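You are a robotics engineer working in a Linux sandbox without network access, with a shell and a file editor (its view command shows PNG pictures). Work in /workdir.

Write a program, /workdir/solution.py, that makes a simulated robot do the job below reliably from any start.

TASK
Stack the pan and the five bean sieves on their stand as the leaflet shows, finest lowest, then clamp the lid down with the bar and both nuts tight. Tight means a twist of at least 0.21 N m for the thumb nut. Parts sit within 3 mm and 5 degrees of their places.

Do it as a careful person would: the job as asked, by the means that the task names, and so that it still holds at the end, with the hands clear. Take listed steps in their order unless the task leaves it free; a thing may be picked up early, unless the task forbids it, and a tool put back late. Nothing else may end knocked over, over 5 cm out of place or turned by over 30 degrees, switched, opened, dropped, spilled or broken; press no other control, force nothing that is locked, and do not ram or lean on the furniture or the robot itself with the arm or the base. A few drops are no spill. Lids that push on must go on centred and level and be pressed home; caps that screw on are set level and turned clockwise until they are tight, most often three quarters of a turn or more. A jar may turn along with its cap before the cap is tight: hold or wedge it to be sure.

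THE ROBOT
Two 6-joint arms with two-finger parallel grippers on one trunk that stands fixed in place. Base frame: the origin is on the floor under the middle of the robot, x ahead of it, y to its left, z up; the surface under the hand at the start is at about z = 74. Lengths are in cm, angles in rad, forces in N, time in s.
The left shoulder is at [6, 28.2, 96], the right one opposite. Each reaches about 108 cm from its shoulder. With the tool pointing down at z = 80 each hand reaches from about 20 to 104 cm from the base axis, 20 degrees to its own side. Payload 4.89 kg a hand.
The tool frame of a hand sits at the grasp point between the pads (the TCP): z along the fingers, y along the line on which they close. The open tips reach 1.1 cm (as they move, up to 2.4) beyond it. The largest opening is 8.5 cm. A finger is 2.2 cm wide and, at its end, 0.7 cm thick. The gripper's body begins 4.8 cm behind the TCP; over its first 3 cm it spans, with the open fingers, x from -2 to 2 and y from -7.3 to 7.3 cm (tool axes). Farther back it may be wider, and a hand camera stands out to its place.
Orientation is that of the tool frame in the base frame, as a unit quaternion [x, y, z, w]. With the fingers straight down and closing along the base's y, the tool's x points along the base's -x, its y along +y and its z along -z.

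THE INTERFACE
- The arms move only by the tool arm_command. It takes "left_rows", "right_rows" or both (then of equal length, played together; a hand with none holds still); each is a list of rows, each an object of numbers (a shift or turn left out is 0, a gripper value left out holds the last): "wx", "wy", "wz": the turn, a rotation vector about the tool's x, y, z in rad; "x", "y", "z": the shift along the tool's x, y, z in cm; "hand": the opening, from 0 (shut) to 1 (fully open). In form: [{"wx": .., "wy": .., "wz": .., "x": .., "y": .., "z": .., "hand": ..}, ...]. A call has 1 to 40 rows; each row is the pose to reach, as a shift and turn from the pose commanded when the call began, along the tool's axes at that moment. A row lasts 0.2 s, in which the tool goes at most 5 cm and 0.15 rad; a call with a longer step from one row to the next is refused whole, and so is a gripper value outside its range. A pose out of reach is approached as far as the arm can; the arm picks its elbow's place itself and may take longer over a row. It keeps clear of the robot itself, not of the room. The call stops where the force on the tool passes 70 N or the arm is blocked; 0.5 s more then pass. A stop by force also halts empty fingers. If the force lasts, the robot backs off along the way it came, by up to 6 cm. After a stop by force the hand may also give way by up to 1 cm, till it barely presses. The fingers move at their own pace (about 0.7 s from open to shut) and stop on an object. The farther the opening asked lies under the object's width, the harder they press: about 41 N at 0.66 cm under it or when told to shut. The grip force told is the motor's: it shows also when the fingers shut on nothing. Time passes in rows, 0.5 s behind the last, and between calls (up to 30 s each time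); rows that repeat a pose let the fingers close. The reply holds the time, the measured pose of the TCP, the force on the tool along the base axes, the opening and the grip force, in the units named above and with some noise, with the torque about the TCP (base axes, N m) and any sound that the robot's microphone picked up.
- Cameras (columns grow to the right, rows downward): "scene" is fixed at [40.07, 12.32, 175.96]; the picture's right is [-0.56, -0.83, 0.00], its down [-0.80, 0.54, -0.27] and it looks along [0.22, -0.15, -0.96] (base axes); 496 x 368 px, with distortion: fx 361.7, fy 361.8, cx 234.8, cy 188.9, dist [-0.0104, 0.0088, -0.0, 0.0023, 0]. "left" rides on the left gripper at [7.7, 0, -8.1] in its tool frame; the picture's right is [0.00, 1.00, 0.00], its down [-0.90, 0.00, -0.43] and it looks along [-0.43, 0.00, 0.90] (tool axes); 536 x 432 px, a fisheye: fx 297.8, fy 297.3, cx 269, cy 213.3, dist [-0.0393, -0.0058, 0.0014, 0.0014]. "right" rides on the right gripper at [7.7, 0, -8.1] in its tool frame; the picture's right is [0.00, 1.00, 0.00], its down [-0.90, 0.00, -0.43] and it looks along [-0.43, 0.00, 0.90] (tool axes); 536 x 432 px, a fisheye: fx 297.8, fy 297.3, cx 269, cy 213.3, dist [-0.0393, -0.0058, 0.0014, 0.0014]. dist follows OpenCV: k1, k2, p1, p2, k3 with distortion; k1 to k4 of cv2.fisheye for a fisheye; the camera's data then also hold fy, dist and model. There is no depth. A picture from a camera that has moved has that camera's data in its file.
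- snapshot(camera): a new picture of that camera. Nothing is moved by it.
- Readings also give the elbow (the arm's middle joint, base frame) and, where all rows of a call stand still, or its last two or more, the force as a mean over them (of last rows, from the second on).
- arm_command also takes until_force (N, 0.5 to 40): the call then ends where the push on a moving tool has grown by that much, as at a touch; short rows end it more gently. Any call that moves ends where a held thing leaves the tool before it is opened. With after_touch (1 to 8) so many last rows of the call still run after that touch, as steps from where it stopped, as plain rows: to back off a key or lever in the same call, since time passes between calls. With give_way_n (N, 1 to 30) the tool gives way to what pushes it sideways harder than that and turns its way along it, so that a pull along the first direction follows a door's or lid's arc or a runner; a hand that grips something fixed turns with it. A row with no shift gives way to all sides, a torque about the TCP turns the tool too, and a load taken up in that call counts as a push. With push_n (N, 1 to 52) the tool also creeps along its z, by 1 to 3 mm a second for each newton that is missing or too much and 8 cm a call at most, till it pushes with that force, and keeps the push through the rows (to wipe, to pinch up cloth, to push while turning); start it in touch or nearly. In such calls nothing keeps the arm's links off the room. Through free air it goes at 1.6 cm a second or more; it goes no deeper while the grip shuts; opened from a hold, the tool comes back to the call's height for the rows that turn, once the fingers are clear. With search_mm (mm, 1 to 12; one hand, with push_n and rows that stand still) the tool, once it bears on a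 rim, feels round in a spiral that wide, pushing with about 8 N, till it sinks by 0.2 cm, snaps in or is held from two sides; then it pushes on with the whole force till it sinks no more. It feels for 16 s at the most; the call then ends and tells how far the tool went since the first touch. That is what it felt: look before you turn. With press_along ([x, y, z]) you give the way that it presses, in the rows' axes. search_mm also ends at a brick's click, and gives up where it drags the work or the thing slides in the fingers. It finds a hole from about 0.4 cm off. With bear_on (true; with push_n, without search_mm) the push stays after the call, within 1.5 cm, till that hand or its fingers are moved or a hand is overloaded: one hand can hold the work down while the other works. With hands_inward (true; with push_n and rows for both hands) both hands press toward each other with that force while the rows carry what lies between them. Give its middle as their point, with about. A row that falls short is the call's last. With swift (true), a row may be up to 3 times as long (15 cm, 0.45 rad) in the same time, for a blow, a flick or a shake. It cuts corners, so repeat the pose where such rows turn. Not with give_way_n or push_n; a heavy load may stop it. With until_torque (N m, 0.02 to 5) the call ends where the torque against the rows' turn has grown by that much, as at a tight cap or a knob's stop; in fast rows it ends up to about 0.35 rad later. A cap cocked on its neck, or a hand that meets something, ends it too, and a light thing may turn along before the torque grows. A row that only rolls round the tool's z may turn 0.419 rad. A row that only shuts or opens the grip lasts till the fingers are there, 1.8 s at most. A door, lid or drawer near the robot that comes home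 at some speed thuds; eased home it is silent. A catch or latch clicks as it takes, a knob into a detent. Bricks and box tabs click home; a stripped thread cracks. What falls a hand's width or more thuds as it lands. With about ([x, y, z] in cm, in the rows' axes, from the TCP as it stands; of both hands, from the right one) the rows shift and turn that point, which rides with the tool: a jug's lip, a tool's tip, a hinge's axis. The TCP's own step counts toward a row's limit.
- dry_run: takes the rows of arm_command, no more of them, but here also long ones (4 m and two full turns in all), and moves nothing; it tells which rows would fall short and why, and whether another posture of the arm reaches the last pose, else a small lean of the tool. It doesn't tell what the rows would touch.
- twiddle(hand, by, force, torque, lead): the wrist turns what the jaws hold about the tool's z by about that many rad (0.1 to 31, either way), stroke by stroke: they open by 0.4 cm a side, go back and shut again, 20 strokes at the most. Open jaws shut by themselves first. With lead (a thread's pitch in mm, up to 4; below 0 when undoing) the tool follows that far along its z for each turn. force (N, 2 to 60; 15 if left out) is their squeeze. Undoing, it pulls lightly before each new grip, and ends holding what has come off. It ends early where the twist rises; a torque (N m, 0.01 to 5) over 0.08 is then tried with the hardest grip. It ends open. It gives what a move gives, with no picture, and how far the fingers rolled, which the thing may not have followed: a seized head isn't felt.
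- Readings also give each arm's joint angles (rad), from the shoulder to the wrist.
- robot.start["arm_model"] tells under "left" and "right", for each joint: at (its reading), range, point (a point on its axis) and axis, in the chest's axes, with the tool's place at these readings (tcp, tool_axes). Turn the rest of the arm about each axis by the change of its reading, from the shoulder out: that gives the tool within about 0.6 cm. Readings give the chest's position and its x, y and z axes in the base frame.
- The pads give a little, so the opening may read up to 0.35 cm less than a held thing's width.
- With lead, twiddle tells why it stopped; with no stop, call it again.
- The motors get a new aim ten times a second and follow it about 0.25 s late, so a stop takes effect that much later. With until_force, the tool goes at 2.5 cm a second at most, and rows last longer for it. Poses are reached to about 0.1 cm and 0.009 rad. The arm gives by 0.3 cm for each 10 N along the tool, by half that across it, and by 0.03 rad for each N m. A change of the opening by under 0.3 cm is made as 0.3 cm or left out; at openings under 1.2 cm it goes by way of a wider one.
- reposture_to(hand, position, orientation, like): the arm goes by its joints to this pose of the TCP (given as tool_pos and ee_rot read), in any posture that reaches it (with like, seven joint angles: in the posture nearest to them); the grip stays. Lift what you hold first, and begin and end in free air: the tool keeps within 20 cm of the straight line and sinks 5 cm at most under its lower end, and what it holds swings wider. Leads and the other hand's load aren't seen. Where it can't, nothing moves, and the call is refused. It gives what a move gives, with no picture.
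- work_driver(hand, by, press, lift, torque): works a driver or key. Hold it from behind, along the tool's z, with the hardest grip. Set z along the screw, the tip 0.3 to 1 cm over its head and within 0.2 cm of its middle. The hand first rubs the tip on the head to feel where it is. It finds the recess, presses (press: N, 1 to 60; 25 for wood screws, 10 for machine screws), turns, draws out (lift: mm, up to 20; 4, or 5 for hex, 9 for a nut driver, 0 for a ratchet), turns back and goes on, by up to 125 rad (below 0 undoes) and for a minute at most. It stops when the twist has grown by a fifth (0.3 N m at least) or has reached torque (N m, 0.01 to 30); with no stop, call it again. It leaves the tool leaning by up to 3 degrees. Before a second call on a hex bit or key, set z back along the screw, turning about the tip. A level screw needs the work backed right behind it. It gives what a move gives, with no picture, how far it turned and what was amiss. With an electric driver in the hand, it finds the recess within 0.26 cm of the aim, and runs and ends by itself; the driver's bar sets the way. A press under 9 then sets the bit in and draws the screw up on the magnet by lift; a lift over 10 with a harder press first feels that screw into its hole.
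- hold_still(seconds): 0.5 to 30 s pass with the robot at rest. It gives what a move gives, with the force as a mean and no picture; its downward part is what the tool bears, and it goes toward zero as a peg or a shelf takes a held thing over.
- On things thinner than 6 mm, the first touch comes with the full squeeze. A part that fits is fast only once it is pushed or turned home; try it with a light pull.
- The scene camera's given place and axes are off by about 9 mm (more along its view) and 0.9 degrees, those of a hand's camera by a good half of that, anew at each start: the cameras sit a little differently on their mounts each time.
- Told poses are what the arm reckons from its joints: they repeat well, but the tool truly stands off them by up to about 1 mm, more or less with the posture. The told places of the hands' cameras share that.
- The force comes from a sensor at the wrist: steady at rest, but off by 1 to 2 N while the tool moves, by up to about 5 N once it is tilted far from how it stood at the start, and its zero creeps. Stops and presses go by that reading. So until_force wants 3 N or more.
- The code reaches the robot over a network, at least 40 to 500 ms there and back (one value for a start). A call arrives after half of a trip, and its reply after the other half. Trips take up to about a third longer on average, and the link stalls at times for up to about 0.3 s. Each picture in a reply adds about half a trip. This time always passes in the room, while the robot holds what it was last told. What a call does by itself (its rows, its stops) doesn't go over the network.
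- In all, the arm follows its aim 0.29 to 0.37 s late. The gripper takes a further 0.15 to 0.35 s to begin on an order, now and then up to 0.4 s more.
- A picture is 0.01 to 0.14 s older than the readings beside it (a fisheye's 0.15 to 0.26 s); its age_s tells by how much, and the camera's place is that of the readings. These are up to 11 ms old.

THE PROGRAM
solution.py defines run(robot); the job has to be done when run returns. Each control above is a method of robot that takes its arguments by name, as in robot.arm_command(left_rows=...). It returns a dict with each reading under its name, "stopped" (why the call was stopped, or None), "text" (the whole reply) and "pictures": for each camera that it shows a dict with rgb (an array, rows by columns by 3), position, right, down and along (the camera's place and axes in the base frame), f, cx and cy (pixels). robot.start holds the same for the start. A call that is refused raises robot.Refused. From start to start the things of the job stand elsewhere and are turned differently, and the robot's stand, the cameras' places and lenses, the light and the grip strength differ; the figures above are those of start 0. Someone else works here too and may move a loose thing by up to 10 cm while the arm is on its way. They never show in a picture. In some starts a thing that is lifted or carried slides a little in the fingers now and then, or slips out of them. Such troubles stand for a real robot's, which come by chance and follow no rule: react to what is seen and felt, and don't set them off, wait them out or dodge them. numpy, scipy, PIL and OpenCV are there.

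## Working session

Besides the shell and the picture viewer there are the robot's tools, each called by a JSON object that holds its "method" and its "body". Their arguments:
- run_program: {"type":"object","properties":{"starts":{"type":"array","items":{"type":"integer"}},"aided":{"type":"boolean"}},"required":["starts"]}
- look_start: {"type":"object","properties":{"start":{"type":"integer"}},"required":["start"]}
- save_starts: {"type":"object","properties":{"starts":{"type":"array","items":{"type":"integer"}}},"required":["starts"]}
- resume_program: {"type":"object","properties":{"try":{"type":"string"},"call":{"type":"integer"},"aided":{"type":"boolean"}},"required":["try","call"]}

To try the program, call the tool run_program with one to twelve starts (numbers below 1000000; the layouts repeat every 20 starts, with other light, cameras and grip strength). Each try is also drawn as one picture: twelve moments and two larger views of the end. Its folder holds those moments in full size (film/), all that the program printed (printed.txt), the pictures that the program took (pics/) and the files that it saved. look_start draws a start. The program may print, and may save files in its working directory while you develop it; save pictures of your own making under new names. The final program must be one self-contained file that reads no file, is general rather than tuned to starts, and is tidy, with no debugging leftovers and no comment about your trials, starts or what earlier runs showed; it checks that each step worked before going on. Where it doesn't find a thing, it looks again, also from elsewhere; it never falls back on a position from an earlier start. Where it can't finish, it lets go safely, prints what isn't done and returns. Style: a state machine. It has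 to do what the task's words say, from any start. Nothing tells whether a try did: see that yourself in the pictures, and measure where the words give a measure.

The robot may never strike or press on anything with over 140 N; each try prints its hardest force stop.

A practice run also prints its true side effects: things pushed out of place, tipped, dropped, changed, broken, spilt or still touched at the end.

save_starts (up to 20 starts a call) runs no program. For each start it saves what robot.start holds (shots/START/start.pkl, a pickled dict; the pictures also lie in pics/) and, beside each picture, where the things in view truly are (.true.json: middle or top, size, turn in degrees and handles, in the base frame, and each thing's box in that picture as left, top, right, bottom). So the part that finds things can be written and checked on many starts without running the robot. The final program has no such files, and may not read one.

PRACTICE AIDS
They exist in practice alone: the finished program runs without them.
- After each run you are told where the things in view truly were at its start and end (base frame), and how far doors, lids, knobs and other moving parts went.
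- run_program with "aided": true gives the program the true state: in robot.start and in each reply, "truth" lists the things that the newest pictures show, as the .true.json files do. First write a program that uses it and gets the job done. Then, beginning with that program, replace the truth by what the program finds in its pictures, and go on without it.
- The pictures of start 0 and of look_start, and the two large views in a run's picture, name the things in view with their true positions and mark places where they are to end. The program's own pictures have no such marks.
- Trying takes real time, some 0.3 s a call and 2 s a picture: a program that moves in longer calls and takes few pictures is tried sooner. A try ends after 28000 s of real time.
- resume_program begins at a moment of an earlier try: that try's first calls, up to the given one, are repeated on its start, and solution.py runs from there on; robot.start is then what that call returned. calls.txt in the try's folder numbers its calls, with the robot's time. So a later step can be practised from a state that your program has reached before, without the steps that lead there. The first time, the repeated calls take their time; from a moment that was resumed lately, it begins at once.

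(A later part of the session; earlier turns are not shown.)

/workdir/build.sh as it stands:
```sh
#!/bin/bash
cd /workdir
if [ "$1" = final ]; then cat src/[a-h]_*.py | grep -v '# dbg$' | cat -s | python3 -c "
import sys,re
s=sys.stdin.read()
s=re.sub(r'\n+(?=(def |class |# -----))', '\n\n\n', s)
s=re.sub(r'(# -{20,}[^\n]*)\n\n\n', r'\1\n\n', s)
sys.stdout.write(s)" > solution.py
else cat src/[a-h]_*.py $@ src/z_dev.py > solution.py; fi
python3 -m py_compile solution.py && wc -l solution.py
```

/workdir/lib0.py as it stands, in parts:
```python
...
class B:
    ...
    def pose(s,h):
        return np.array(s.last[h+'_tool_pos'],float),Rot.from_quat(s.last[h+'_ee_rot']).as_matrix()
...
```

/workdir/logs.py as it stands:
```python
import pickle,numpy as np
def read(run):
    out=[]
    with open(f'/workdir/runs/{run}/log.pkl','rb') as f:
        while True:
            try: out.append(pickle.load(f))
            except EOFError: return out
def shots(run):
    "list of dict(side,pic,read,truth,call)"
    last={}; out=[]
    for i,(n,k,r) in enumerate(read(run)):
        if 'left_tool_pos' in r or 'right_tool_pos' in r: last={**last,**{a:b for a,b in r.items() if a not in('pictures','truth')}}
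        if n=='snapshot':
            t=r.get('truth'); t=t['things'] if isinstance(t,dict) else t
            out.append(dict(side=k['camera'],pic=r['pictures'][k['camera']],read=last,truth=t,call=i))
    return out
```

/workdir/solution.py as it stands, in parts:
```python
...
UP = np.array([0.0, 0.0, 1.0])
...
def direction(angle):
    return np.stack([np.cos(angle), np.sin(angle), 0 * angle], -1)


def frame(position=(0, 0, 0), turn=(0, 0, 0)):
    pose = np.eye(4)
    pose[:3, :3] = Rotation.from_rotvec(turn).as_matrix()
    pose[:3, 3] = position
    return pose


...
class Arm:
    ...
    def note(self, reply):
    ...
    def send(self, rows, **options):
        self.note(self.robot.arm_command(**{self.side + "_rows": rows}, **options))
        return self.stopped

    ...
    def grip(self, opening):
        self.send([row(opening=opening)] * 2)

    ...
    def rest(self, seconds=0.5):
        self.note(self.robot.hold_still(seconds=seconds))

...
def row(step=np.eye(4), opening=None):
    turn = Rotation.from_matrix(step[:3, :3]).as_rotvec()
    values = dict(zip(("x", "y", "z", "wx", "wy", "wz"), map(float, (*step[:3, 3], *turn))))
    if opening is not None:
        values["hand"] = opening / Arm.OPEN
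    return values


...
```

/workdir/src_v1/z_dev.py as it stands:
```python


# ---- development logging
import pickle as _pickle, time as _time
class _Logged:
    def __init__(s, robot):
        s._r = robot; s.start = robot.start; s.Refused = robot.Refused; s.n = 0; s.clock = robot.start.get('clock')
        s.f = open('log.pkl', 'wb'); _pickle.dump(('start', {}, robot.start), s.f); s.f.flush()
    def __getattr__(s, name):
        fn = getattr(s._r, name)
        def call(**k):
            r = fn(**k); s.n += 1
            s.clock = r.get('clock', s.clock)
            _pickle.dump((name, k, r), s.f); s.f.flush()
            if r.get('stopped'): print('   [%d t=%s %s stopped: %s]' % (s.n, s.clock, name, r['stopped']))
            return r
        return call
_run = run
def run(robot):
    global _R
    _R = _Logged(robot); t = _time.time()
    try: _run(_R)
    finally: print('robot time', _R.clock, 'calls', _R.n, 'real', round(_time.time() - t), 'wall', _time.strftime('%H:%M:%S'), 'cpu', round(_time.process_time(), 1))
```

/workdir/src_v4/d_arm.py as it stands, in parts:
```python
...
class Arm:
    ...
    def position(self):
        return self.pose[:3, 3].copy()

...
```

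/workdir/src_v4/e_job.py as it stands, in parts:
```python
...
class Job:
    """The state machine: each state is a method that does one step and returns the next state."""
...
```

```bash
cd /workdir && for s in 60 61 62 63 64 65 66 67; do echo "-- $s"; grep -v "^ \|^==" runs/021_start$s/printed.txt | head -12; grep -A1 "bedded" runs/021_start$s/printed.txt | head -1; grep "seated bar\|seated lid" runs/021_start$s/printed.txt; done; echo; grep -n -A45 "== approach lid" runs/021_start66/printed.txt | cut -c1-200 | sed -n 1,60p
```

```text
-- 60
green: the right arm stopped: stopped in row 9 (right hand): the held thing left the tool; the commanded pose is now the measured one
Done: pan, sieves and lid are stacked, and the bar is clamped with both nuts tight.
robot time 686.9 calls 324 real 1524 wall 04:58:20 cpu 28.3
      bedded short -0.02 [1.3 0.4 3. ]
      seated lid (0.06 0.08 0.04 t -0.1 0.1 y 0.0) 0.8818181818181818
      seated bar (0.00 0.01 -0.07 t -0.3 0.0 y 0.2) 0.8930817610062893
-- 61
Done: pan, sieves and lid are stacked, and the bar is clamped with both nuts tight.
robot time 801.5 calls 318 real 1845 wall 05:03:11 cpu 31.4
      bedded short 0.03 [-1.4  0.5  2.7]
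      seated lid (-0.06 0.01 0.08 t -0.1 0.0 y 0.0) 0.7777777777777778
      seated bar (-0.03 -0.10 -0.06 t -0.4 0.0 y -0.1) 0.9182389937106918
-- 62
yellow: the fingers did not close on it
Done: pan, sieves and lid are stacked, and the bar is clamped with both nuts tight.
robot time 746.7 calls 321 real 1646 wall 04:59:50 cpu 31.1
      bedded short 0.00 [0.4 0.1 4.4]
      seated lid (0.01 -0.00 -0.01 t 0.2 -0.1 y 0.0) 0.7706422018348624
      seated bar (0.03 0.08 -0.09 t 0.3 -0.1 y -0.2) 0.9354838709677419
-- 63
blue: the left arm stopped: stopped in row 7 (left hand): the held thing left the tool; the commanded pose is now the measured one
Done: pan, sieves and lid are stacked, and the bar is clamped with both nuts tight.
robot time 667.9 calls 325 real 1634 wall 05:00:14 cpu 29.3
      bedded short -0.00 [-1.7  0.1  2.6]
      seated lid (-0.10 0.05 0.02 t 0.2 -0.1 y 0.0) 0.9363636363636364
      seated bar (-0.13 0.02 -0.08 t 0.5 0.2 y -0.1) 0.9290322580645162
-- 64
second nut: the right arm stopped: stopped in row 5 (right hand): the held thing left the tool; the commanded pose is now the measured one
Done: pan, sieves and lid are stacked, and the bar is clamped with both nuts tight.
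robot time 746.7 calls 364 real 1725 wall 05:01:10 cpu 35.1
      bedded short 0.03 [2.1 1.1 2.8]
      seated lid (0.03 0.17 0.11 t -0.2 0.2 y 0.0) 0.9363636363636364
      seated bar (-0.08 0.02 -0.02 t -0.3 -0.3 y 0.2) 0.930379746835443
-- 65
blue: the arm met something on the way down
green: it is not in the hand as it should be
green: it is not in the hand as it should be
Done: pan, sieves and lid are stacked, and the bar is clamped with both nuts tight.
robot time 691.1 calls 343 real 1588 wall 04:59:27 cpu 32.4
      bedded short 0.00 [1.7 0.6 2.6]
      seated lid (0.08 0.09 0.00 t -0.0 0.1 y 0.0) 0.963302752293578
      seated bar (-0.01 0.03 -0.02 t -0.2 0.3 y 0.1) 0.9358974358974359
-- 66
first nut: the fingers did not close on it
Done: pan, sieves and lid are stacked, and the bar is clamped with both nuts tight.
robot time 667.3 calls 318 real 1448 wall 04:56:32 cpu 31.2
      bedded short -0.00 [ 1.8 -0.3  4.3]
      seated lid (0.13 0.05 0.10 t -0.2 -0.1 y -0.0) 0.8240740740740741
      seated bar (0.08 -0.01 -0.05 t -0.7 0.1 y 0.1) 0.9197530864197531
-- 67
Done: pan, sieves and lid are stacked, and the bar is clamped with both nuts tight.
robot time 733.6 calls 317 real 1712 wall 05:01:31 cpu 30.9
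      bedded short 0.05 [-0.9 -0.2  3.1]
      seated lid (-0.01 -0.03 0.07 t -0.1 0.0 y 0.0) 0.9181818181818182
      seated bar (-0.02 -0.04 0.03 t -0.3 -0.1 y -0.2) 0.9290322580645162

158:== approach lid right t 320.3 call 187
159-      find bar 0.94 (48.91 -2.90 74.00 t 0.0 0.0 y 167.4)
160-      grasp right (48.91 -2.90 76.60 t 0.0 0.0 y 167.4) cost 4.9 moved 0.05 gap 9.41 lift False
161-== take bar right t 325.1 call 190
162-      grip 3.41 [-0.33 -0.11 -0.29] (48.87 -2.91 76.59 t 0.0 0.1 y 167.6)
163-== lift bar right t 331.9 call 193
164-      in hand bar (-0.02 0.10 2.58 t -0.0 0.1 y 0.2) 0.95 | loose (-0.02 0.10 2.54 t -0.1 0.3 y 0.2) 0.95 
165-== sight bar right t 335.2 call 196
166-      in hand bar (-0.12 0.08 2.58 t -0.0 0.1 y 0.1) 0.99 | loose (-0.12 0.07 2.56 t -0.2 0.2 y 0.1) 0.99 
167-      stand (69.43 -4.98 74.00 t 0.0 0.0 y 89.7) 0.8620689655172413
168-      mark lid (69.41 -4.85 92.80 t 0.0 0.0 y 89.7) 0.9083333333333333 off [-0.02  0.13  0.  ]
169-== lower bar right t 341.8 call 199
170-      in hand bar (-0.10 0.07 2.57 t -0.1 0.1 y 0.2) 0.96 | loose (-0.10 0.06 2.56 t -0.2 0.3 y 0.2) 0.97 
171-   [204 t=351.4 stopped in row 16 (right hand): the force on the tool changed by as much as was asked; the]
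172-      touched True short 0.01 [ 0.02 -0.02] [ 0.  -0.3  0.4]
173-== bed_in bar right t 351.4 call 204
174-      bedded short -0.00 [ 1.8 -0.3  4.3]
175-== inspect bar right t 355.8 call 205
176-      stand (69.42 -5.00 74.00 t 0.0 0.0 y 90.0) None
177-      seated bar (0.08 -0.01 -0.05 t -0.7 0.1 y 0.1) 0.9197530864197531
178-== accept bar right t 361.4 call 209
179-== approach bar right t 361.4 call 209
180-      find first nut 0.88 (59.55 -31.03 74.00 t 0.0 0.0 y 0.0)
181-      grasp right (59.55 -31.03 76.80 t 0.0 0.0 y 135.0) cost 6.4 moved 0.05 gap 3.12 lift False
182-== take first nut right t 370.1 call 213
183-      grip 0.0 [-0.26  0.28 -0.08] (59.51 -31.04 76.72 t 0.2 -0.1 y 135.0)
184-first nut: the fingers did not close on it
185-== recover first nut right t 376.5 call 216
186-== locate first nut right t 381.7 call 219
187-        way up (65.33 -38.41 74.00 t 0.0 0.0 y 0.0) 1.00 36 26 21 17 16 16 12 16 17 16 10 16 13 15 22 23 22 26
188-        way up (93.89 -18.53 74.00 t 0.0 0.0 y -65.9) 1.00 6 8 7 6 8 4 5 1 3 5 4 -1 2 3 4 11 8 6
189-      find first nut 0.78 (65.33 -38.41 74.00 t 0.0 0.0 y 0.0)
190-== approach first nut right t 385.5 call 222
191-        way up (65.40 -38.37 74.00 t 0.0 0.0 y 0.0) 1.00 36 12 12 3 -1 5 3 6 2 4 2 2 -1 7 4 3 10 7
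192-      find first nut 0.93 (65.40 -38.37 74.00 t 0.0 0.0 y 0.0)
193-      grasp right (65.40 -38.37 76.80 t 0.0 0.0 y 180.0) cost 6.3 moved 0.08 gap 3.56 lift False
194-== take first nut right t 390.7 call 225
195-      grip 2.92 [-0.48 -0.22 -0.06] (65.43 -38.37 76.79 t 0.3 -0.0 y 179.9)
196-== lift first nut right t 397.6 call 228
197-        way up (65.39 -38.27 74.00 t 0.0 0.0 y 0.0) 0.88 31 7 0 4 11 13 -1 -0 7 6 2 7 4 2 2 9 9 1
198-      in hand first nut (0.06 0.10 2.79 t -0.3 0.0 y 179.9) 0.97 | loose (0.06 0.09 2.78 t -0.2 0.2 y 179.9) 0.97 
199-== sight first nut right t 401.1 call 231
200-      in hand first nut (-0.02 0.13 2.79 t -0.3 0.0 y 179.9) 0.94 | loose (-0.03 0.13 2.80 t 0.1 -0.1 y 179.9) 0.94 
201-      stand (69.41 -4.97 74.00 t 0.0 0.0 y 90.0) None
202-      mark rod (69.38 2.63 96.30 t 0.0 0.0 y 89.7) 0.8387096774193549 off [-0.09  0.01  0.  ]
203-== lower first nut right t 407.5 call 234
```

View /workdir/runs/021_start66/film.png

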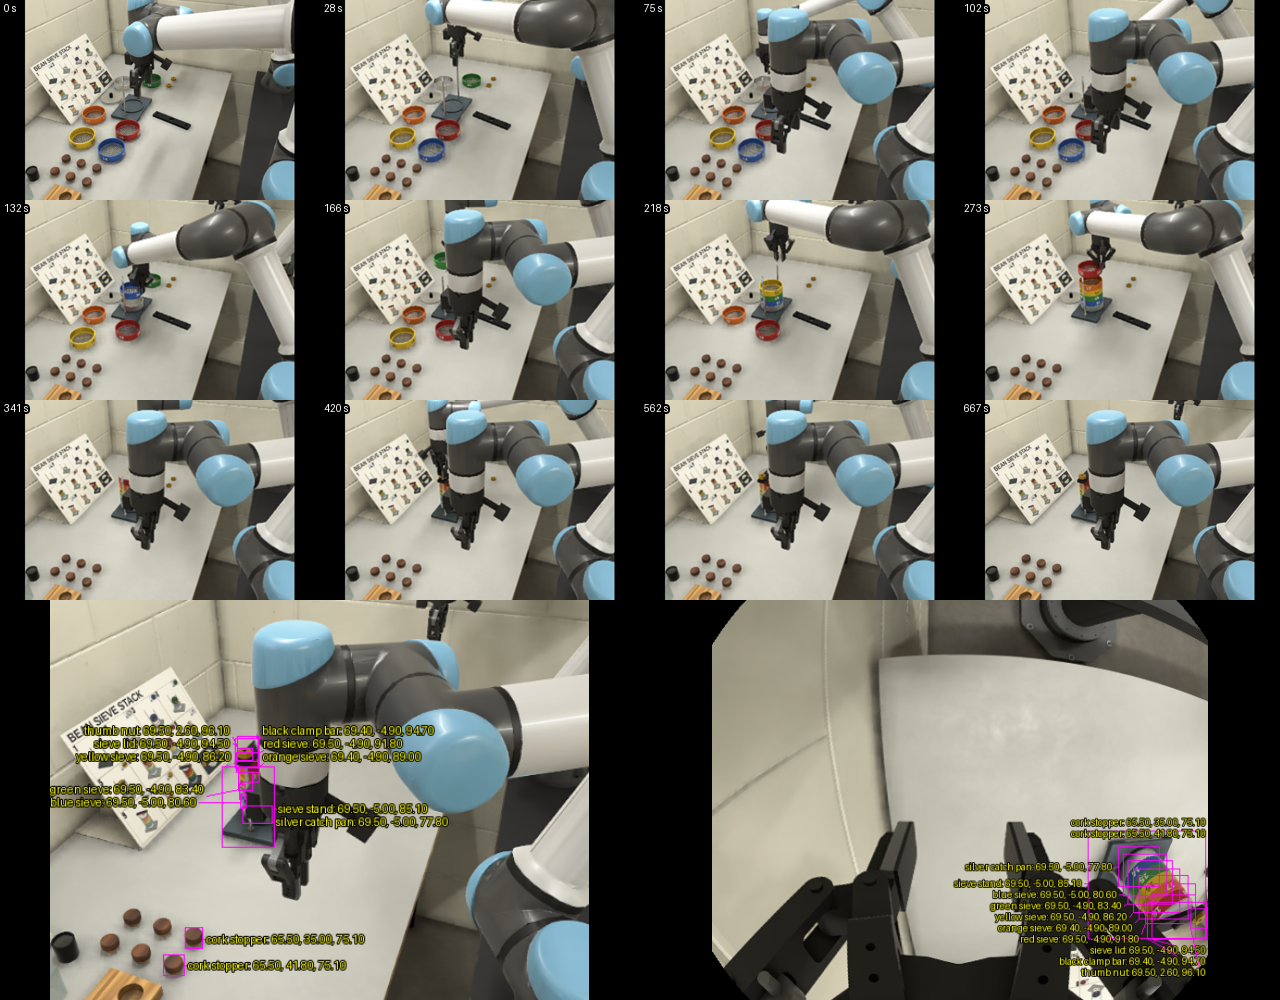

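```bash
cd /workdir && cat > t31.py <<'E'
from dev import *
import sys
T=[]
for run in sys.argv[1:]:
    S=[s for s in shots(run) if s['side']!='scene'][-3:]
    T.append(np.hstack([cv2.resize(s['pic']['rgb'][120:400,130:410,::-1],(520,520),interpolation=cv2.INTER_CUBIC) for s in S]))
cv2.imwrite('v/a.png',np.vstack(T))
E
python3 t31.py 021_start66 021_start65; sed -n 203,235p runs/021_start66/printed.txt | cut -c1-170
```

```text
== lower first nut right t 407.5 call 234
      in hand first nut (-0.02 0.12 2.79 t -0.3 0.0 y 179.9) 0.89 | loose (0.01 0.12 2.74 t -0.2 0.1 y 179.9) 0.89 
   [239 t=415.1 stopped in row 8 (right hand): the force on the tool changed by as much as was asked; the ]
      touched True short 0.01 [0.04 0.04] [0.3 0.5 0.1]
== mount_nut first nut right t 415.1 call 239
      pushed 2.6 [69.5   2.59 98.64] [1.7 1.6 4.9] 0.05
      pull 0.0 [ 3.23  1.54 -4.23] 2.92
== start_thread first nut right t 423.4 call 242
== run_down first nut right t 423.4 call 242
      stroke 5.60 8.20 [69.47  2.58] [-0.1 -0.2 -0.3] [ 0.  -0.1 -0.2] 0.03 2.96
      stroke 5.60 13.80 [69.48  2.6 ] [ 0.   0.1 -0.6] [0.2 0.9 0.7] 0.03 2.92
      stroke 5.60 19.40 [69.45  2.59] [-0.1  0.3 -0.2] [-1.2  0.1 -0.3] 0.04 3.0
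      stroke 5.60 25.00 [69.43  2.6 ] [-0.1  0.1 -0.4] [-0.9  0.4 -0.2] 0.03 2.96
      stroke 5.60 30.60 [69.44  2.61] [-0.2 -0.1 -0.1] [0.  0.1 0.3] 0.03 2.92
      stroke 5.40 36.00 [69.45  2.6 ] [-0.1  0.4 -0.3] [ 0.3  0.2 -0.3] 0.09 2.92
== approach first nut right t 482.4 call 256
      find second nut 0.88 (59.36 -38.80 74.00 t 0.0 0.0 y 0.0)
      grasp right (59.36 -38.80 76.80 t 0.0 0.0 y 180.0) cost 5.2 moved 0.08 gap 18.14 lift False
== take second nut right t 489.2 call 259
      grip 3.0 [-0.62  0.02  0.23] (59.38 -38.78 76.83 t 0.5 -0.2 y -180.0)
== lift second nut right t 495.5 call 262
      in hand second nut (-0.03 0.06 2.83 t -0.5 -0.2 y 180.0) 0.94 | loose (-0.08 0.05 2.87 t 0.3 0.2 y 180.0) 0.97 
== sight second nut right t 498.6 call 265
      in hand second nut (-0.13 0.10 2.83 t -0.5 -0.2 y 180.0) 0.91 | loose (-0.15 0.08 2.85 t 0.1 0.2 y -180.0) 0.93 
      stand (69.43 -4.94 74.00 t 0.0 0.0 y 89.9) None
      mark rod (69.40 -12.54 96.30 t 0.0 0.0 y 89.7) 0.967741935483871 off [0.   0.04 0.  ]
== lower second nut right t 504.2 call 268
      in hand second nut (-0.13 0.12 2.83 t -0.5 -0.2 y 180.0) 0.90 | loose (-0.12 0.11 2.81 t -0.3 0.2 y -180.0) 0.90 
   [273 t=511.5 stopped in row 7 (right hand): the force on the tool changed by as much as was asked; the ]
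      touched True short 0.02 [0.08 0.05] [0.9 0.6 0.6]
== mount_nut second nut right t 511.5 call 273
      pushed 2.6 [ 69.5  -12.55  98.68] [-1.4 -0.3  5.3] 0.05
      pull 0.0 [-0.4   0.45 -7.46] 3.0
```

View /workdir/v/a.png

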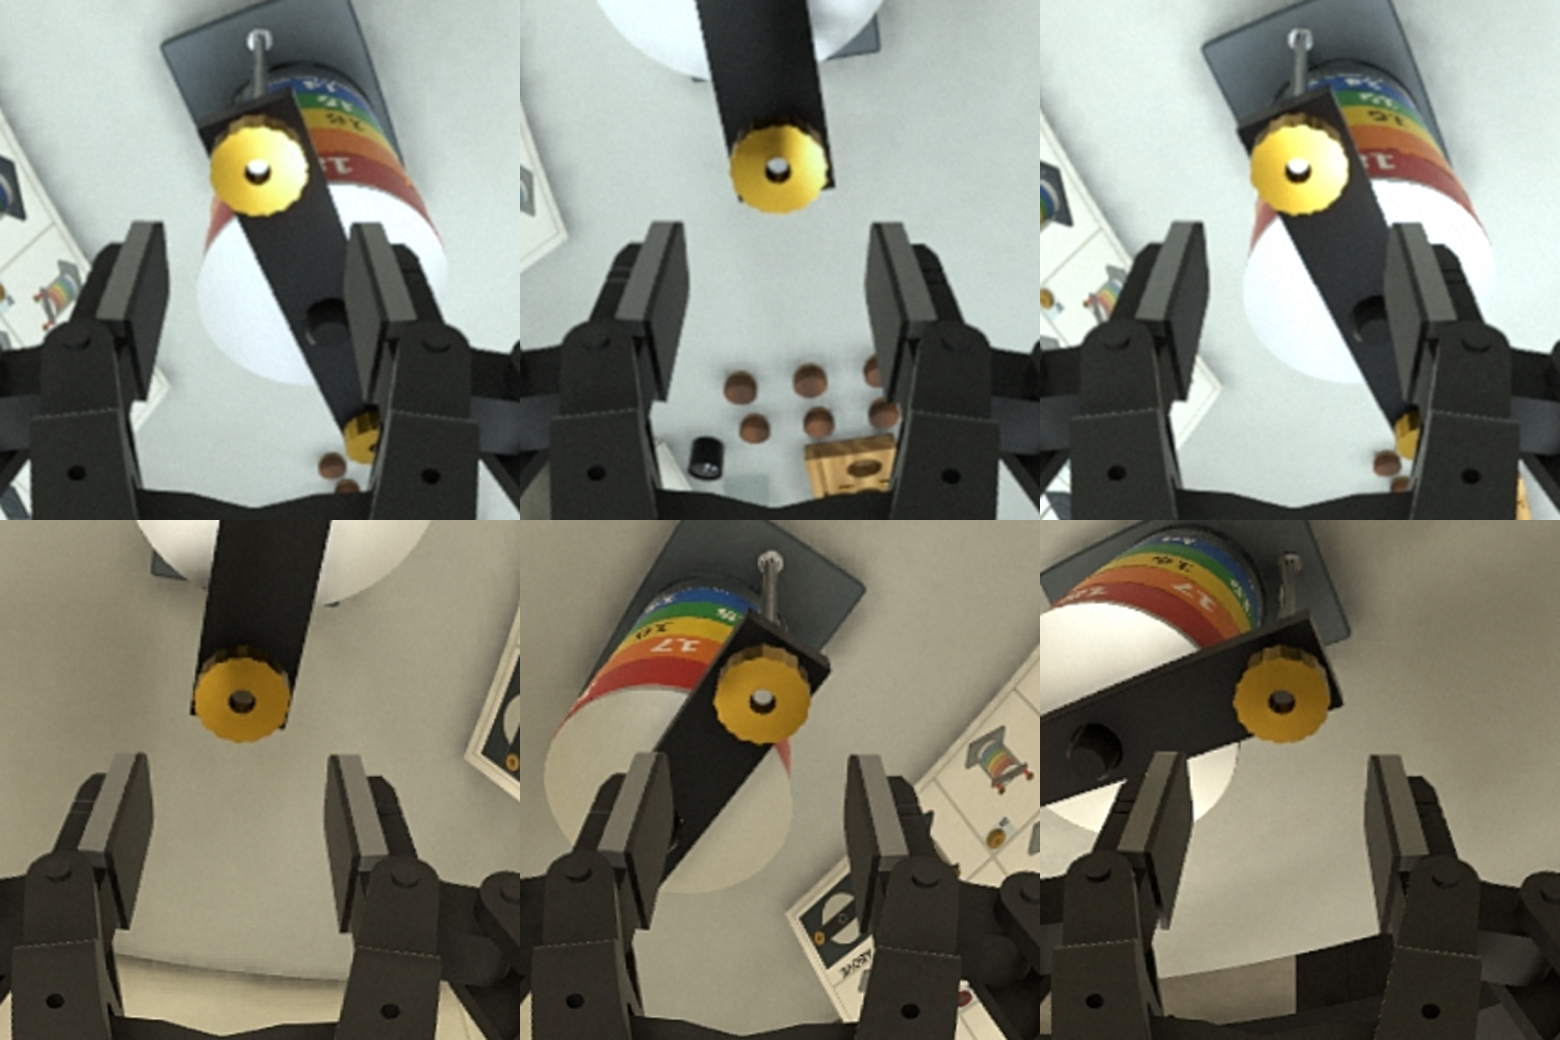

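```bash
cd /workdir && ls runs/021_start66; for d in runs/0{1[0-7],21}_*; do f=$d/printed.txt; [ -f $f ] || continue; grep -q "== tighten" $f || continue; echo "$d $(grep 'stroke 5.[34]' $f | awk '{print $(NF-1)}' | tr '\n' ' ') | first stop: $(grep -A12 '== tighten' $f | grep -m1 -A1 'torque grew' | tail -1 | awk '{print $7}') | $(grep 'seated .* nut' $f | awk '{print $6}' | tr '\n' ' ')"; done
```

```text
calls.txt
film
film.png
log.pkl
pics
printed.txt
solution.py
runs/012_start21 2.87  | first stop: [0.6 | 0.01 -0.00 
runs/012_start27  | first stop: ] | -0.02 0.01 
runs/012_start29  | first stop:  | -0.01 -0.00 
runs/012_start38  | first stop:  | -0.02 0.00 
runs/013_start22 0.06 0.03  | first stop: -2.49 | 
runs/013_start23 0.03 0.03  | first stop: 0.80 | 
runs/013_start24 0.04 0.02  | first stop: 1.02 | 
runs/013_start25 0.03 0.04  | first stop: 1.10 | 
runs/013_start26 0.04 0.04  | first stop: 1.09 | 
runs/013_start28 0.19 0.04  | first stop: -2.54 | 
runs/013_start30 0.03  | first stop: 0.90 | 
runs/013_start33 0.01 0.04  | first stop: 1.39 | 
runs/015_start28 0.03 0.06  | first stop: 1.05 | 0.10 0.06 0.09 
runs/017_start40 0.07 0.08  | first stop: 1.11 | 0.13 0.08 0.07 
runs/017_start47 -0.02  | first stop: 1.30 | 0.14 0.01 0.04 
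runs/017_start49 0.03  | first stop: 1.09 | 0.13 0.06 0.03 
runs/017_start51 0.03 0.03  | first stop: 1.40 | 0.13 0.02 0.04 
runs/017_start54 0.05 0.06  | first stop: 0.72 | 0.10 0.10 0.01 
runs/017_start55 0.06 0.05  | first stop: 0.61 | 0.08 0.13 0.11 
runs/017_start56 0.02 0.02  | first stop: 1.44 | 0.05 0.05 0.09 
runs/021_start60 0.01 0.01  | first stop: 1.13 | 0.04 0.05 0.03 
runs/021_start61 0.01 0.02  | first stop: 1.37 | 0.06 0.09 0.07 
runs/021_start62 0.04 0.03  | first stop: 0.96 | 0.06 0.06 0.07 
runs/021_start63 0.02 0.02  | first stop: 0.81 | 0.04 0.05 0.22 
runs/021_start64 -0.01 0.0  | first stop: 0.69 | 0.08 0.10 0.08 
runs/021_start65 0.0 0.03  | first stop: 0.82 | 0.09 0.09 0.10 
runs/021_start66 0.09 0.03  | first stop: -2.56 | 0.21 0.13 0.22 
runs/021_start67 0.02 0.01  | first stop: 0.73 | 0.06 0.11 0.04 
```

```bash
cd /workdir && for d in runs/0{15,17,21}_*; do f=$d/printed.txt; grep -q bedded $f || continue; echo "$d $(grep -B2 'bedded' $f | grep -v '^==' | tr -s ' ' | tr '\n' '|' | cut -c1-150) $(grep 'seated bar' $f | tail -1| tr -s ' ' | cut -c1-55)  $(grep 'mark lid' $f | tail -1 | sed 's/.*off//')"; done; for s in 22 28 23; do grep -A8 "== lower bar" runs/013_start$s/printed.txt | grep "touched\|seated"; done
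```

```text
runs/015_start28  touched True short 0.13 [ 0.05 -0.06] [-0.1 0.2 0.7]| bedded short 0.01 [-0.3 1.8 2.2]|  seated bar (-0.08 0.01 0.00 t 0.5 0.1 y 0.1) 0.9240506  
runs/017_start40  touched True short 0.18 [0.02 0.05] [ 0.1 0.7 -1. ]| bedded short 0.03 [1.9 3.7 2.8]|  seated bar (0.04 -0.03 0.00 t -0.0 -0.0 y -0.1) 0.9363   [-0.11 -0.02  0.  ]
runs/017_start47  touched True short 0.30 [ 0.05 -0.02] [1.1 1.3 1.4]| bedded short 0.26 [-0.9 -1. 3.4]|  seated bar (-0.02 -0.03 -0.12 t -0.7 0.1 y 0.2) 0.9096   [-0.02  0.    0.  ]
runs/017_start49  touched True short 0.12 [-0.03 -0.02] [-0.3 -0.5 1.2]| bedded short 0.03 [ 1.9 -0.2 3.8]|  seated bar (-0.02 0.01 -0.01 t -0.2 -0.4 y -0.2) 0.901   [-0.12  0.01  0.  ]
runs/017_start51  touched True short 0.08 [ 0.01 -0.02] [-0.3 -0.3 1.2]| bedded short -0.01 [-0.3 0.1 3. ]|  seated bar (-0.04 -0.07 -0.11 t -0.6 -0.5 y 0.2) 0.903   [ 0.08 -0.02  0.  ]
runs/017_start52  touched True short 0.02 [0.05 0.05] [-0.6 0. 1.6]| bedded short -0.02 [-1.1 -1.3 3.8]|  seated bar (-0.02 0.02 -0.04 t 0.2 0.2 y -0.3) 0.92258   [ 0.07 -0.03  0.  ]
runs/017_start54  touched True short 0.11 [ 0.03 -0. ] [-0.4 0.8 0.6]| bedded short 0.11 [0.6 1.2 2.7]|  seated bar (-0.04 -0.00 -0.00 t -0.4 -0.1 y 0.2) 0.922   [-0.05 -0.02  0.  ]
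runs/017_start55  touched True short 0.03 [0.03 0.03] [0.1 0. 1. ]| bedded short 0.03 [ 1.2 -1.2 3.1]|  seated bar (0.09 0.02 -0.02 t -0.5 -0.3 y 0.1) 0.91411   [-0.02  0.16  0.  ]
runs/017_start56  touched True short 0.07 [-0.03 -0.01] [ 0.1 0.2 -0.1]| bedded short 0.03 [-1. -0.2 4.6]|  seated bar (-0.09 0.02 -0.04 t 0.7 0.3 y 0.2) 0.913043   [-0.02 -0.14  0.  ]
runs/021_start60  touched True short -0.02 [ 0.06 -0.01] [0.6 0.2 1. ]| bedded short -0.02 [1.3 0.4 3. ]|  seated bar (0.00 0.01 -0.07 t -0.3 0.0 y 0.2) 0.893081   [-0.09  0.07  0.  ]
runs/021_start61  touched True short 0.05 [-0.03 -0.02] [-1. 0.4 -1.6]| bedded short 0.03 [-1.4 0.5 2.7]|  seated bar (-0.03 -0.10 -0.06 t -0.4 0.0 y -0.1) 0.918   [ 0.03 -0.06  0.  ]
runs/021_start62  touched True short 0.00 [-0. 0.03] [0.4 0.1 0.7]| bedded short 0.00 [0.4 0.1 4.4]|  seated bar (0.03 0.08 -0.09 t 0.3 -0.1 y -0.2) 0.93548   [ 0.   -0.01  0.  ]
runs/021_start63  touched True short -0.00 [ 0.02 -0.01] [0.4 0. 0.5]| bedded short -0.00 [-1.7 0.1 2.6]|  seated bar (-0.13 0.02 -0.08 t 0.5 0.2 y -0.1) 0.92903   [-0.04 -0.11  0.  ]
runs/021_start64  touched True short 0.02 [ 0.02 -0.02] [ 0.7 -0.1 0.5]| bedded short 0.03 [2.1 1.1 2.8]|  seated bar (-0.08 0.02 -0.02 t -0.3 -0.3 y 0.2) 0.9303   [-0.16  0.06  0.  ]
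runs/021_start65  touched True short 0.00 [0. 0.03] [ 0.6 -0.5 0.5]| bedded short 0.00 [1.7 0.6 2.6]|  seated bar (-0.01 0.03 -0.02 t -0.2 0.3 y 0.1) 0.93589   [-0.07  0.07  0.  ]
runs/021_start66  touched True short 0.01 [ 0.02 -0.02] [ 0. -0.3 0.4]| bedded short -0.00 [ 1.8 -0.3 4.3]|  seated bar (0.08 -0.01 -0.05 t -0.7 0.1 y 0.1) 0.91975   [-0.02  0.13  0.  ]
runs/021_start67  touched True short 0.05 [0.05 0.01] [-0.6 0.2 0.6]| bedded short 0.05 [-0.9 -0.2 3.1]|  seated bar (-0.02 -0.04 0.03 t -0.3 -0.1 y -0.2) 0.929   [ 0.07 -0.02  0.  ]
      touched True short 0.07 [-0.02 -0.  ] [-0.3  0.   0.9]
      seated bar (0.10 0.06 0.06 t -0.5 0.0 y -0.4) 0.9212121212121213
      touched True short 0.13 [ 0.05 -0.06] [-0.1  0.2  0.7]
      seated bar (-0.11 -0.05 0.04 t 0.7 -0.8 y 0.1) 0.9308176100628931
      touched True short 0.01 [0.03 0.02] [ 0.5 -0.2  0.6]
      seated bar (0.11 0.02 -0.07 t -0.5 -0.3 y 0.1) 0.906832298136646
```

```bash
cd /workdir && sed -n '203,208p' runs/021_start66/calls.txt | cut -c1-200; cat src/t_bar.py; cat > /tmp/probe.py <<'E'

def run(robot):
    class A(Arm):
        def __init__(s): s.robot, s.side, s.sign = robot, 'right', 1; s.note(robot.start)
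    arm = A()
    def tell(tag):
        t = robot.snapshot(camera='right')['truth']; t = t['things'] if isinstance(t, dict) else t
        print(tag, arm.position, arm.force, [(x['name'][:9], x['centre'][2], x['foot_top_z'], x['tilt']) for x in t if any(k in x['name'] for k in ('bar', 'lid', 'red'))])
    arm.rest(); tell('start')
    stir = [row(frame(shift)) for shift in 0.15 * direction(np.arange(16) * np.pi / 4)]
    for f in (5, 10, 20):
        arm.send([*stir, row(), row()], push_n=f); arm.rest(); tell(f)
    arm.grip(4.3); arm.rest(); tell('open')
E
cat src/[a-h]_*.py /tmp/probe.py | sed 's/^def run(robot):\n    Job.*//' > solution.py; python3 -m py_compile solution.py
```

```text
203 347.5 s arm_command
204 351.4 s arm_command
205 355.8 s arm_command
206 358.7 s arm_command
207 360.3 s arm_command
208 361.4 s hold_still

RESUME = ('013_start28', 200)
_inspect = Job.inspect
def _probe(self):
    if self.part.kind != 'bar': return _inspect(self)
    arm = self.arm
    def truth():
        r = arm.robot.snapshot(camera=arm.side); t = r['truth']; t = t['things'] if isinstance(t, dict) else t
        return [(x['centre'], x['foot_top_z'], x['yaw'], x['tilt']) for x in t if 'clamp bar' in x['name'] or 'sieve stand' in x['name']]
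    arm.rest(); home = arm.pose.copy(); print('home', fmt(home), arm.force, truth())
    arm.send([row()] * 4, push_n=5); print('pushed', fmt(arm.pose), arm.force)
    for axis in ((-1, 0, 0), (0, 1, 0), (1, 0, 0), (0, -1, 0)):
        for d in (0.05, 0.1, 0.15, 0.2, 0.25, 0.1, 0):
            target = shifted(home, d * np.array(axis)); target[2, 3] = arm.position[2]
            arm.send([row(inverse(arm.pose) @ target)] * 3, push_n=5)
            print(axis, d, (arm.pose - home)[:3, 3].round(2), arm.force)
        print(truth())
    return None
Job.inspect = _probe
```

{"method": "resume_program", "body": {"try": "021_start66", "call": 205, "aided": true}}

```text
start 66: the program ran to its end; ended at 378 s after 14 calls; force stops 0; side effects: none; picture: runs/022_start66/film.png
truly, at the start (base frame, cm): sieve stand middle [69.5, -5.0, 85.1], turned -90.0 degrees; silver catch pan middle [83.1, -23.3, 75.8], turned 93.0 degrees; blue sieve middle [64.6, 25.0, 75.8], turned -90.0 degrees; green sieve middle [69.8, -31.2, 75.8], turned -172.0 degrees; yellow sieve middle [79.3, 23.1, 75.8], turned 174.0 degrees; orange sieve middle [83.1, 7.5, 75.8], turned -90.0 degrees; red sieve middle [63.9, 11.8, 75.8], turned -95.0 degrees; sieve lid middle [83.5, -9.5, 75.7], turned 90.0 degrees; black clamp bar middle [49.0, -2.9, 74.6], turned -13.0 degrees; thumb nut middle [59.6, -31.1, 74.8], turned 92.0 degrees; thumb nut middle [59.5, -38.9, 74.8], turned -150.0 degrees; cork stopper middle [65.5, 35.0, 75.1], turned 90.0 degrees; cork stopper middle [72.3, 35.0, 75.1], turned 90.0 degrees; cork stopper middle [65.5, 41.8, 75.1], turned 90.0 degrees; cork stopper middle [72.3, 41.8, 75.1], turned 90.0 degrees; sieve leaflet middle [99.9, -5.0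, 87.3], turned -90.0 degrees
truly, at the end (base frame, cm): sieve stand middle [69.5, -5.0, 85.1], turned -90.0 degrees; silver catch pan middle [69.5, -5.0, 77.8], turned 124.0 degrees; blue sieve middle [69.5, -5.0, 80.6], turned -121.0 degrees; green sieve middle [69.5, -4.9, 83.4], turned -127.0 degrees; yellow sieve middle [69.5, -4.9, 86.2], turned 143.0 degrees; orange sieve middle [69.4, -4.9, 89.0], turned -75.0 degrees; red sieve middle [69.5, -4.9, 91.8], turned -110.0 degrees; sieve lid middle [69.5, -4.9, 94.5], turned 89.0 degrees; black clamp bar middle [69.6, -4.9, 94.6], turned 90.0 degrees; thumb nut middle [59.6, -31.1, 74.8], turned 92.0 degrees; thumb nut middle [59.5, -38.9, 74.8], turned -150.0 degrees; sieve leaflet middle [99.9, -5.0, 87.3], turned -90.0 degrees; cork stopper middle [65.5, 41.8, 75.1], turned 90.0 degrees; cork stopper middle [65.5, 35.0, 75.1], turned 90.0 degrees
start [69.55 -5.02 96.58] [0.16 0.61 4.24] [('red sieve', 91.8, [90.0, 93.6], 0), ('sieve lid', 94.5, [92.8, 96.3], 0), ('black cla', 94.6, [94.0, 95.2], 0)]
5 [69.54 -5.05 96.58] [1.46 0.69 2.69] [('red sieve', 91.8, [90.0, 93.6], 0), ('sieve lid', 94.5, [92.8, 96.3], 0), ('black cla', 94.6, [94.0, 95.2], 0)]
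10 [69.54 -5.01 96.58] [-0.36  0.09  8.63] [('red sieve', 91.8, [90.0, 93.6], 0), ('sieve lid', 94.5, [92.8, 96.3], 0), ('black cla', 94.6, [94.0, 95.2], 0)]
20 [69.52 -4.99 96.52] [-2.48 -0.9  17.97] [('red sieve', 91.8, [90.0, 93.6], 0), ('sieve lid', 94.5, [92.8, 96.3], 0), ('black cla', 94.6, [94.0, 95.2], 0)]
open [69.52 -4.99 96.52] [ 0.14  0.05 -0.06] [('red sieve', 91.8, [90.0, 93.6], 0), ('sieve lid', 94.5, [92.8, 96.3], 0), ('black cla', 94.6, [94.0, 95.2], 0)]
```

```bash
cd /workdir && cat > src/t_bar.py <<'E'

RESUME = ('021_start66', 242)
_check = Job.check_nut
def _probe(self):
    arm = self.arm
    if arm.robot.n >= 242:
        t = arm.robot.snapshot(camera=arm.side)['truth']; t = t['things'] if isinstance(t, dict) else t
        print('  T', [(x['name'][:7], x['centre'], x['foot_top_z'], x['yaw'], x['tilt']) for x in t if 'clamp bar' in x['name'] or ('nut' in x['name'] and x['centre'][2] > 90)], arm.position[2])
    return _check(self)
Job.check_nut = _probe
E
./build.sh src/t_bar.py
```

```text
1683 solution.py
```

{"method": "resume_program", "body": {"try": "021_start66", "call": 242, "aided": true}}

```text
start 66: the program ran to its end; ended at 702 s after 91 calls; force stops 0; side effects: none; picture: runs/023_start66/film.png
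truly, at the start (base frame, cm): sieve stand middle [69.5, -5.0, 85.1], turned -90.0 degrees; silver catch pan middle [83.1, -23.3, 75.8], turned 93.0 degrees; blue sieve middle [64.6, 25.0, 75.8], turned -90.0 degrees; green sieve middle [69.8, -31.2, 75.8], turned -172.0 degrees; yellow sieve middle [79.3, 23.1, 75.8], turned 174.0 degrees; orange sieve middle [83.1, 7.5, 75.8], turned -90.0 degrees; red sieve middle [63.9, 11.8, 75.8], turned -95.0 degrees; sieve lid middle [83.5, -9.5, 75.7], turned 90.0 degrees; black clamp bar middle [49.0, -2.9, 74.6], turned -13.0 degrees; thumb nut middle [59.6, -31.1, 74.8], turned 92.0 degrees; thumb nut middle [59.5, -38.9, 74.8], turned -150.0 degrees; cork stopper middle [65.5, 35.0, 75.1], turned 90.0 degrees; cork stopper middle [72.3, 35.0, 75.1], turned 90.0 degrees; cork stopper middle [65.5, 41.8, 75.1], turned 90.0 degrees; cork stopper middle [72.3, 41.8, 75.1], turned 90.0 degrees; sieve leaflet middle [99.9, -5.0, 87.3], turned -90.0 degrees
truly, at the end (base frame, cm): sieve stand middle [69.5, -5.0, 85.1], turned -90.0 degrees; silver catch pan middle [69.5, -5.0, 77.8], turned 123.0 degrees; blue sieve middle [69.5, -5.0, 80.6], turned -121.0 degrees; green sieve middle [69.5, -4.9, 83.4], turned -127.0 degrees; yellow sieve middle [69.5, -4.9, 86.2], turned 143.0 degrees; orange sieve middle [69.4, -4.9, 89.0], turned -75.0 degrees; red sieve middle [69.5, -4.9, 91.8], turned -110.0 degrees; sieve lid middle [69.5, -4.9, 94.5], turned 90.0 degrees; black clamp bar middle [69.4, -4.9, 94.7], turned 90.0 degrees; thumb nut middle [69.5, 2.6, 96.1], turned 7.0 degrees; thumb nut middle [69.5, -12.6, 96.1], turned 114.0 degrees; cork stopper middle [65.5, 41.8, 75.1], turned 90.0 degrees; cork stopper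 middle [65.5, 35.0, 75.1], turned 90.0 degrees
 0), ('thumb n', [69.5, -12.6, 96.1], [95.3, 96.9], 118.0, 0)] 97.97
      stroke 5.40 36.00 [ 69.42 -12.63] [-0.3  0.2 -0.5] [ 0.1  0.1 -0.1] 0.03 2.92
== tighten second nut right t 606.1 call 300
  T [('black c', [69.4, -4.9, 94.7], [94.1, 95.3], 90.0, 0), ('thumb n', [69.5, 2.6, 96.1], [95.3, 96.9], 8.0, 0), ('thumb n', [69.5, -12.6, 96.1], [95.3, 96.9], 118.0, 0)] 97.99
      twist aim 0.36 rise 0.41 roll -1.40 twist 0.26 zero 0.01 0 [1.9 1.9 0. ] 2.96
   [305 t=627.3 stopped in row 16 (right hand): the torque grew by the amount asked; the commanded pose is]
      twist aim 0.36 rise 0.10 roll -0.94 twist -0.06 zero 0.01 1 [ 0.1 -1.4 -0.2] 2.92
      twist aim 0.36 rise 0.42 roll 0.45 twist 0.11 zero 0.01 1 [-0.5 -0.2 -0.4] 2.96
   [307 t=640.5 stopped in row 9 (right hand): the torque grew by the amount asked; the commanded pose is ]
      twist aim 0.36 rise 0.25 roll 0.64 twist -0.20 zero 0.01 2 [ 0.4  0.4 -0.4] 2.92
      seated second nut (0.05 -0.03 0.08 t 0.2 0.4 y -0.0) 0.8947368421052632
  T [('black c', [69.4, -4.9, 94.7], [94.1, 95.3], 90.0, 0), ('thumb n', [69.5, 2.6, 96.1], [95.3, 96.9], 8.0, 0), ('thumb n', [69.5, -12.6, 96.1], [95.3, 96.9], 114.0, 0)] 98.04
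   [317 t=664.8 stopped in row 24 (right hand): the torque grew by the amount asked; the commanded pose is]
      twist aim 0.36 rise 0.39 roll -2.00 twist -0.01 zero 0.00 1 [-1.9 -0.4 -0.6] 2.92
   [318 t=672.9 stopped in row 31 (right hand): the torque grew by the amount asked; the commanded pose is]
      twist aim 0.36 rise 0.37 roll -0.95 twist -0.05 zero 0.00 2 [-0.6  0.3 -0.3] 2.92
      seated first nut (0.01 0.05 0.14 t -0.5 0.3 y 0.0) 0.7631578947368421
  T [('black c', [69.4, -4.9, 94.7], [94.1, 95.3], 90.0, 0), ('thumb n', [69.5, 2.6, 96.1], [95.3, 96.9], 7.0, 0), ('thumb n', [69.5, -12.6, 96.1], [95.3, 96.9], 114.0, 0)] 97.93
   [327 t=690.0 stopped in row 12 (right hand): the torque grew by the amount asked; the commanded pose is]
      twist aim 0.36 rise 0.35 roll -2.49 twist -0.03 zero 0.00 1 [ 0.1  0.5 -0.3] 2.92
   [328 t=691.5 stopped in row 5 (right hand): the torque grew by the amount asked; the commanded pose is ]
      twist aim 0.36 rise 0.39 roll -2.48 twist -0.04 zero 0.00 2 [-0.2  0.4  0. ] 2.92
      seated second nut (-0.01 0.02 0.12 t -0.3 -0.3 y -0.0) 0.868421052631579
== finish second nut right t 695.9 call 332
Done: pan, sieves and lid are stacked, and the bar is clamped with both nuts tight.
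robot time 701.6 calls 333 real 729 wall 05:30:56 cpu 29.5
```

```bash
cd /workdir && grep "  T \|stroke\|== " runs/023_start66/printed.txt | cut -c1-230 | head -50
```

```text
== start_thread first nut right t 423.4 call 242
== run_down first nut right t 423.4 call 242
  T [('black c', [69.5, -4.9, 94.7], [94.1, 95.3], 90.0, 0), ('thumb n', [69.5, 2.6, 96.6], [95.8, 97.4], 27.0, 0)] 98.57
      stroke 5.60 8.20 [69.46  2.57] [0.1 0.1 0.2] [-0.4 -0.1 -0.6] 0.02 2.92
  T [('black c', [69.5, -4.9, 94.7], [94.1, 95.3], 90.0, 0), ('thumb n', [69.5, 2.6, 96.5], [95.7, 97.3], 66.0, 0)] 98.37
      stroke 5.60 13.80 [69.46  2.57] [-0.6  0.   0. ] [-0.5  0.   0.1] 0.03 2.96
  T [('black c', [69.5, -4.9, 94.7], [94.1, 95.3], 90.0, 0), ('thumb n', [69.5, 2.6, 96.4], [95.6, 97.2], 105.0, 0)] 98.31
      stroke 5.60 19.40 [69.46  2.56] [-0.4  0.4 -0.2] [-0.5  0.1 -0.6] 0.03 3.0
  T [('black c', [69.5, -4.9, 94.7], [94.1, 95.3], 90.0, 0), ('thumb n', [69.5, 2.6, 96.2], [95.4, 97.0], 148.0, 0)] 98.13
      stroke 5.60 25.00 [69.56  2.62] [-0.8 -0.1 -0.4] [ 3.4  2.3 -0.9] 0.03 2.92
  T [('black c', [69.5, -4.9, 94.7], [94.1, 95.3], 90.0, 0), ('thumb n', [69.5, 2.6, 96.1], [95.3, 96.9], -173.0, 0)] 98.07
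      stroke 5.60 30.60 [69.56  2.61] [-0.4  0.2 -0.3] [-0.4 -0.4 -0.7] 0.02 2.96
  T [('black c', [69.5, -4.9, 94.7], [94.1, 95.3], 90.0, 0), ('thumb n', [69.5, 2.6, 96.1], [95.3, 96.9], 8.0, 0)] 97.98
      stroke 5.40 36.00 [69.49  2.62] [-0.3  0.6 -0.1] [-3.1  1.1  0. ] 0.03 2.92
== approach first nut right t 512.8 call 262
== take second nut right t 519.5 call 265
== lift second nut right t 526.1 call 268
== sight second nut right t 529.1 call 271
== lower second nut right t 534.7 call 274
== mount_nut second nut right t 541.9 call 279
== start_thread second nut right t 550.0 call 282
== run_down second nut right t 550.0 call 282
  T [('black c', [69.4, -4.9, 94.7], [94.1, 95.3], 90.0, 0), ('thumb n', [69.5, 2.6, 96.1], [95.3, 96.9], 8.0, 0), ('thumb n', [69.5, -12.6, 96.6], [95.8, 97.4], 130.0, 0)] 98.49
      stroke 5.60 8.20 [ 69.5 -12.6] [-0.5  0.5 -0.2] [-0.4 -0.2  0.3] 0.03 2.96
  T [('black c', [69.4, -4.9, 94.7], [94.1, 95.3], 90.0, 0), ('thumb n', [69.5, 2.6, 96.1], [95.3, 96.9], 8.0, 0), ('thumb n', [69.5, -12.6, 96.5], [95.7, 97.3], 169.0, 0)] 98.43
      stroke 5.60 13.80 [ 69.51 -12.6 ] [-0.4 -0.1  0. ] [-0.2  0.   0.1] 0.02 2.92
  T [('black c', [69.4, -4.9, 94.7], [94.1, 95.3], 90.0, 0), ('thumb n', [69.5, 2.6, 96.1], [95.3, 96.9], 8.0, 0), ('thumb n', [69.5, -12.6, 96.3], [95.5, 97.2], -152.0, 0)] 98.27
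      stroke 5.60 19.40 [ 69.45 -12.68] [-0.3 -0.1 -0.1] [-2.6 -3.4  0.1] 0.03 3.0
  T [('black c', [69.4, -4.9, 94.7], [94.1, 95.3], 90.0, 0), ('thumb n', [69.5, 2.6, 96.1], [95.3, 96.9], 8.0, 0), ('thumb n', [69.5, -12.6, 96.2], [95.4, 97.0], -113.0, 0)] 98.18
      stroke 5.60 25.00 [ 69.44 -12.67] [-0.2  0.1 -0.1] [-0.7  0.5 -0.3] 0.03 3.0
  T [('black c', [69.4, -4.9, 94.7], [94.1, 95.3], 90.0, 0), ('thumb n', [69.5, 2.6, 96.1], [95.3, 96.9], 8.0, 0), ('thumb n', [69.5, -12.6, 96.1], [95.3, 96.9], -73.0, 0)] 98.09
      stroke 5.60 30.60 [ 69.41 -12.62] [-0.1 -0.3  0.1] [-1.2  1.5 -0.1] 0.02 2.92
  T [('black c', [69.4, -4.9, 94.7], [94.1, 95.3], 90.0, 0), ('thumb n', [69.5, 2.6, 96.1], [95.3, 96.9], 8.0, 0), ('thumb n', [69.5, -12.6, 96.1], [95.3, 96.9], 118.0, 0)] 97.97
      stroke 5.40 36.00 [ 69.42 -12.63] [-0.3  0.2 -0.5] [ 0.1  0.1 -0.1] 0.03 2.92
== tighten second nut right t 606.1 call 300
  T [('black c', [69.4, -4.9, 94.7], [94.1, 95.3], 90.0, 0), ('thumb n', [69.5, 2.6, 96.1], [95.3, 96.9], 8.0, 0), ('thumb n', [69.5, -12.6, 96.1], [95.3, 96.9], 118.0, 0)] 97.99
  T [('black c', [69.4, -4.9, 94.7], [94.1, 95.3], 90.0, 0), ('thumb n', [69.5, 2.6, 96.1], [95.3, 96.9], 8.0, 0), ('thumb n', [69.5, -12.6, 96.1], [95.3, 96.9], 114.0, 0)] 98.04
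  T [('black c', [69.4, -4.9, 94.7], [94.1, 95.3], 90.0, 0), ('thumb n', [69.5, 2.6, 96.1], [95.3, 96.9], 7.0, 0), ('thumb n', [69.5, -12.6, 96.1], [95.3, 96.9], 114.0, 0)] 97.93
== finish second nut right t 695.9 call 332
```

```bash
cd /workdir && cat > /tmp/probe.py <<'E'

def run(robot):
    class A(Arm):
        def __init__(s): s.robot, s.side, s.sign = robot, 'right', 1; s.base = np.array([6, -28.2, 96.]); s.note(robot.start)
    arm = A()
    def tell(tag):
        t = robot.snapshot(camera='right')['truth']; t = t['things'] if isinstance(t, dict) else t
        print(tag, arm.position, arm.force, arm.width, [(x['name'][:9], x['centre'], x['foot_top_z'], x['yaw'], x['tilt']) for x in t if 'bar' in x['name']])
    home = arm.pose.copy()
    arm.grip(4.3); tell('open')
    arm.rest(); tell('rest')
    arm.send([row(frame(-h * UP)) for h in (1, 3, 5, 6.5, 7)]); tell('risen')
    arm.rest(20); tell('waited')
    arm.grip(2.4)
    print(arm.send([row(frame(h * UP)) for h in np.arange(0.3, 7, 0.25)], until_force=6)); tell('touched')
    arm.send([row()] * 6, push_n=10); tell('pushed')
    arm.send([row(frame(-h * UP)) for h in (1, 3)]); tell('risen')
    arm.rest(5); tell('waited')
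E
cat src/[a-h]_*.py /tmp/probe.py > solution.py; python3 -m py_compile solution.py
```

```text
(no output)
```

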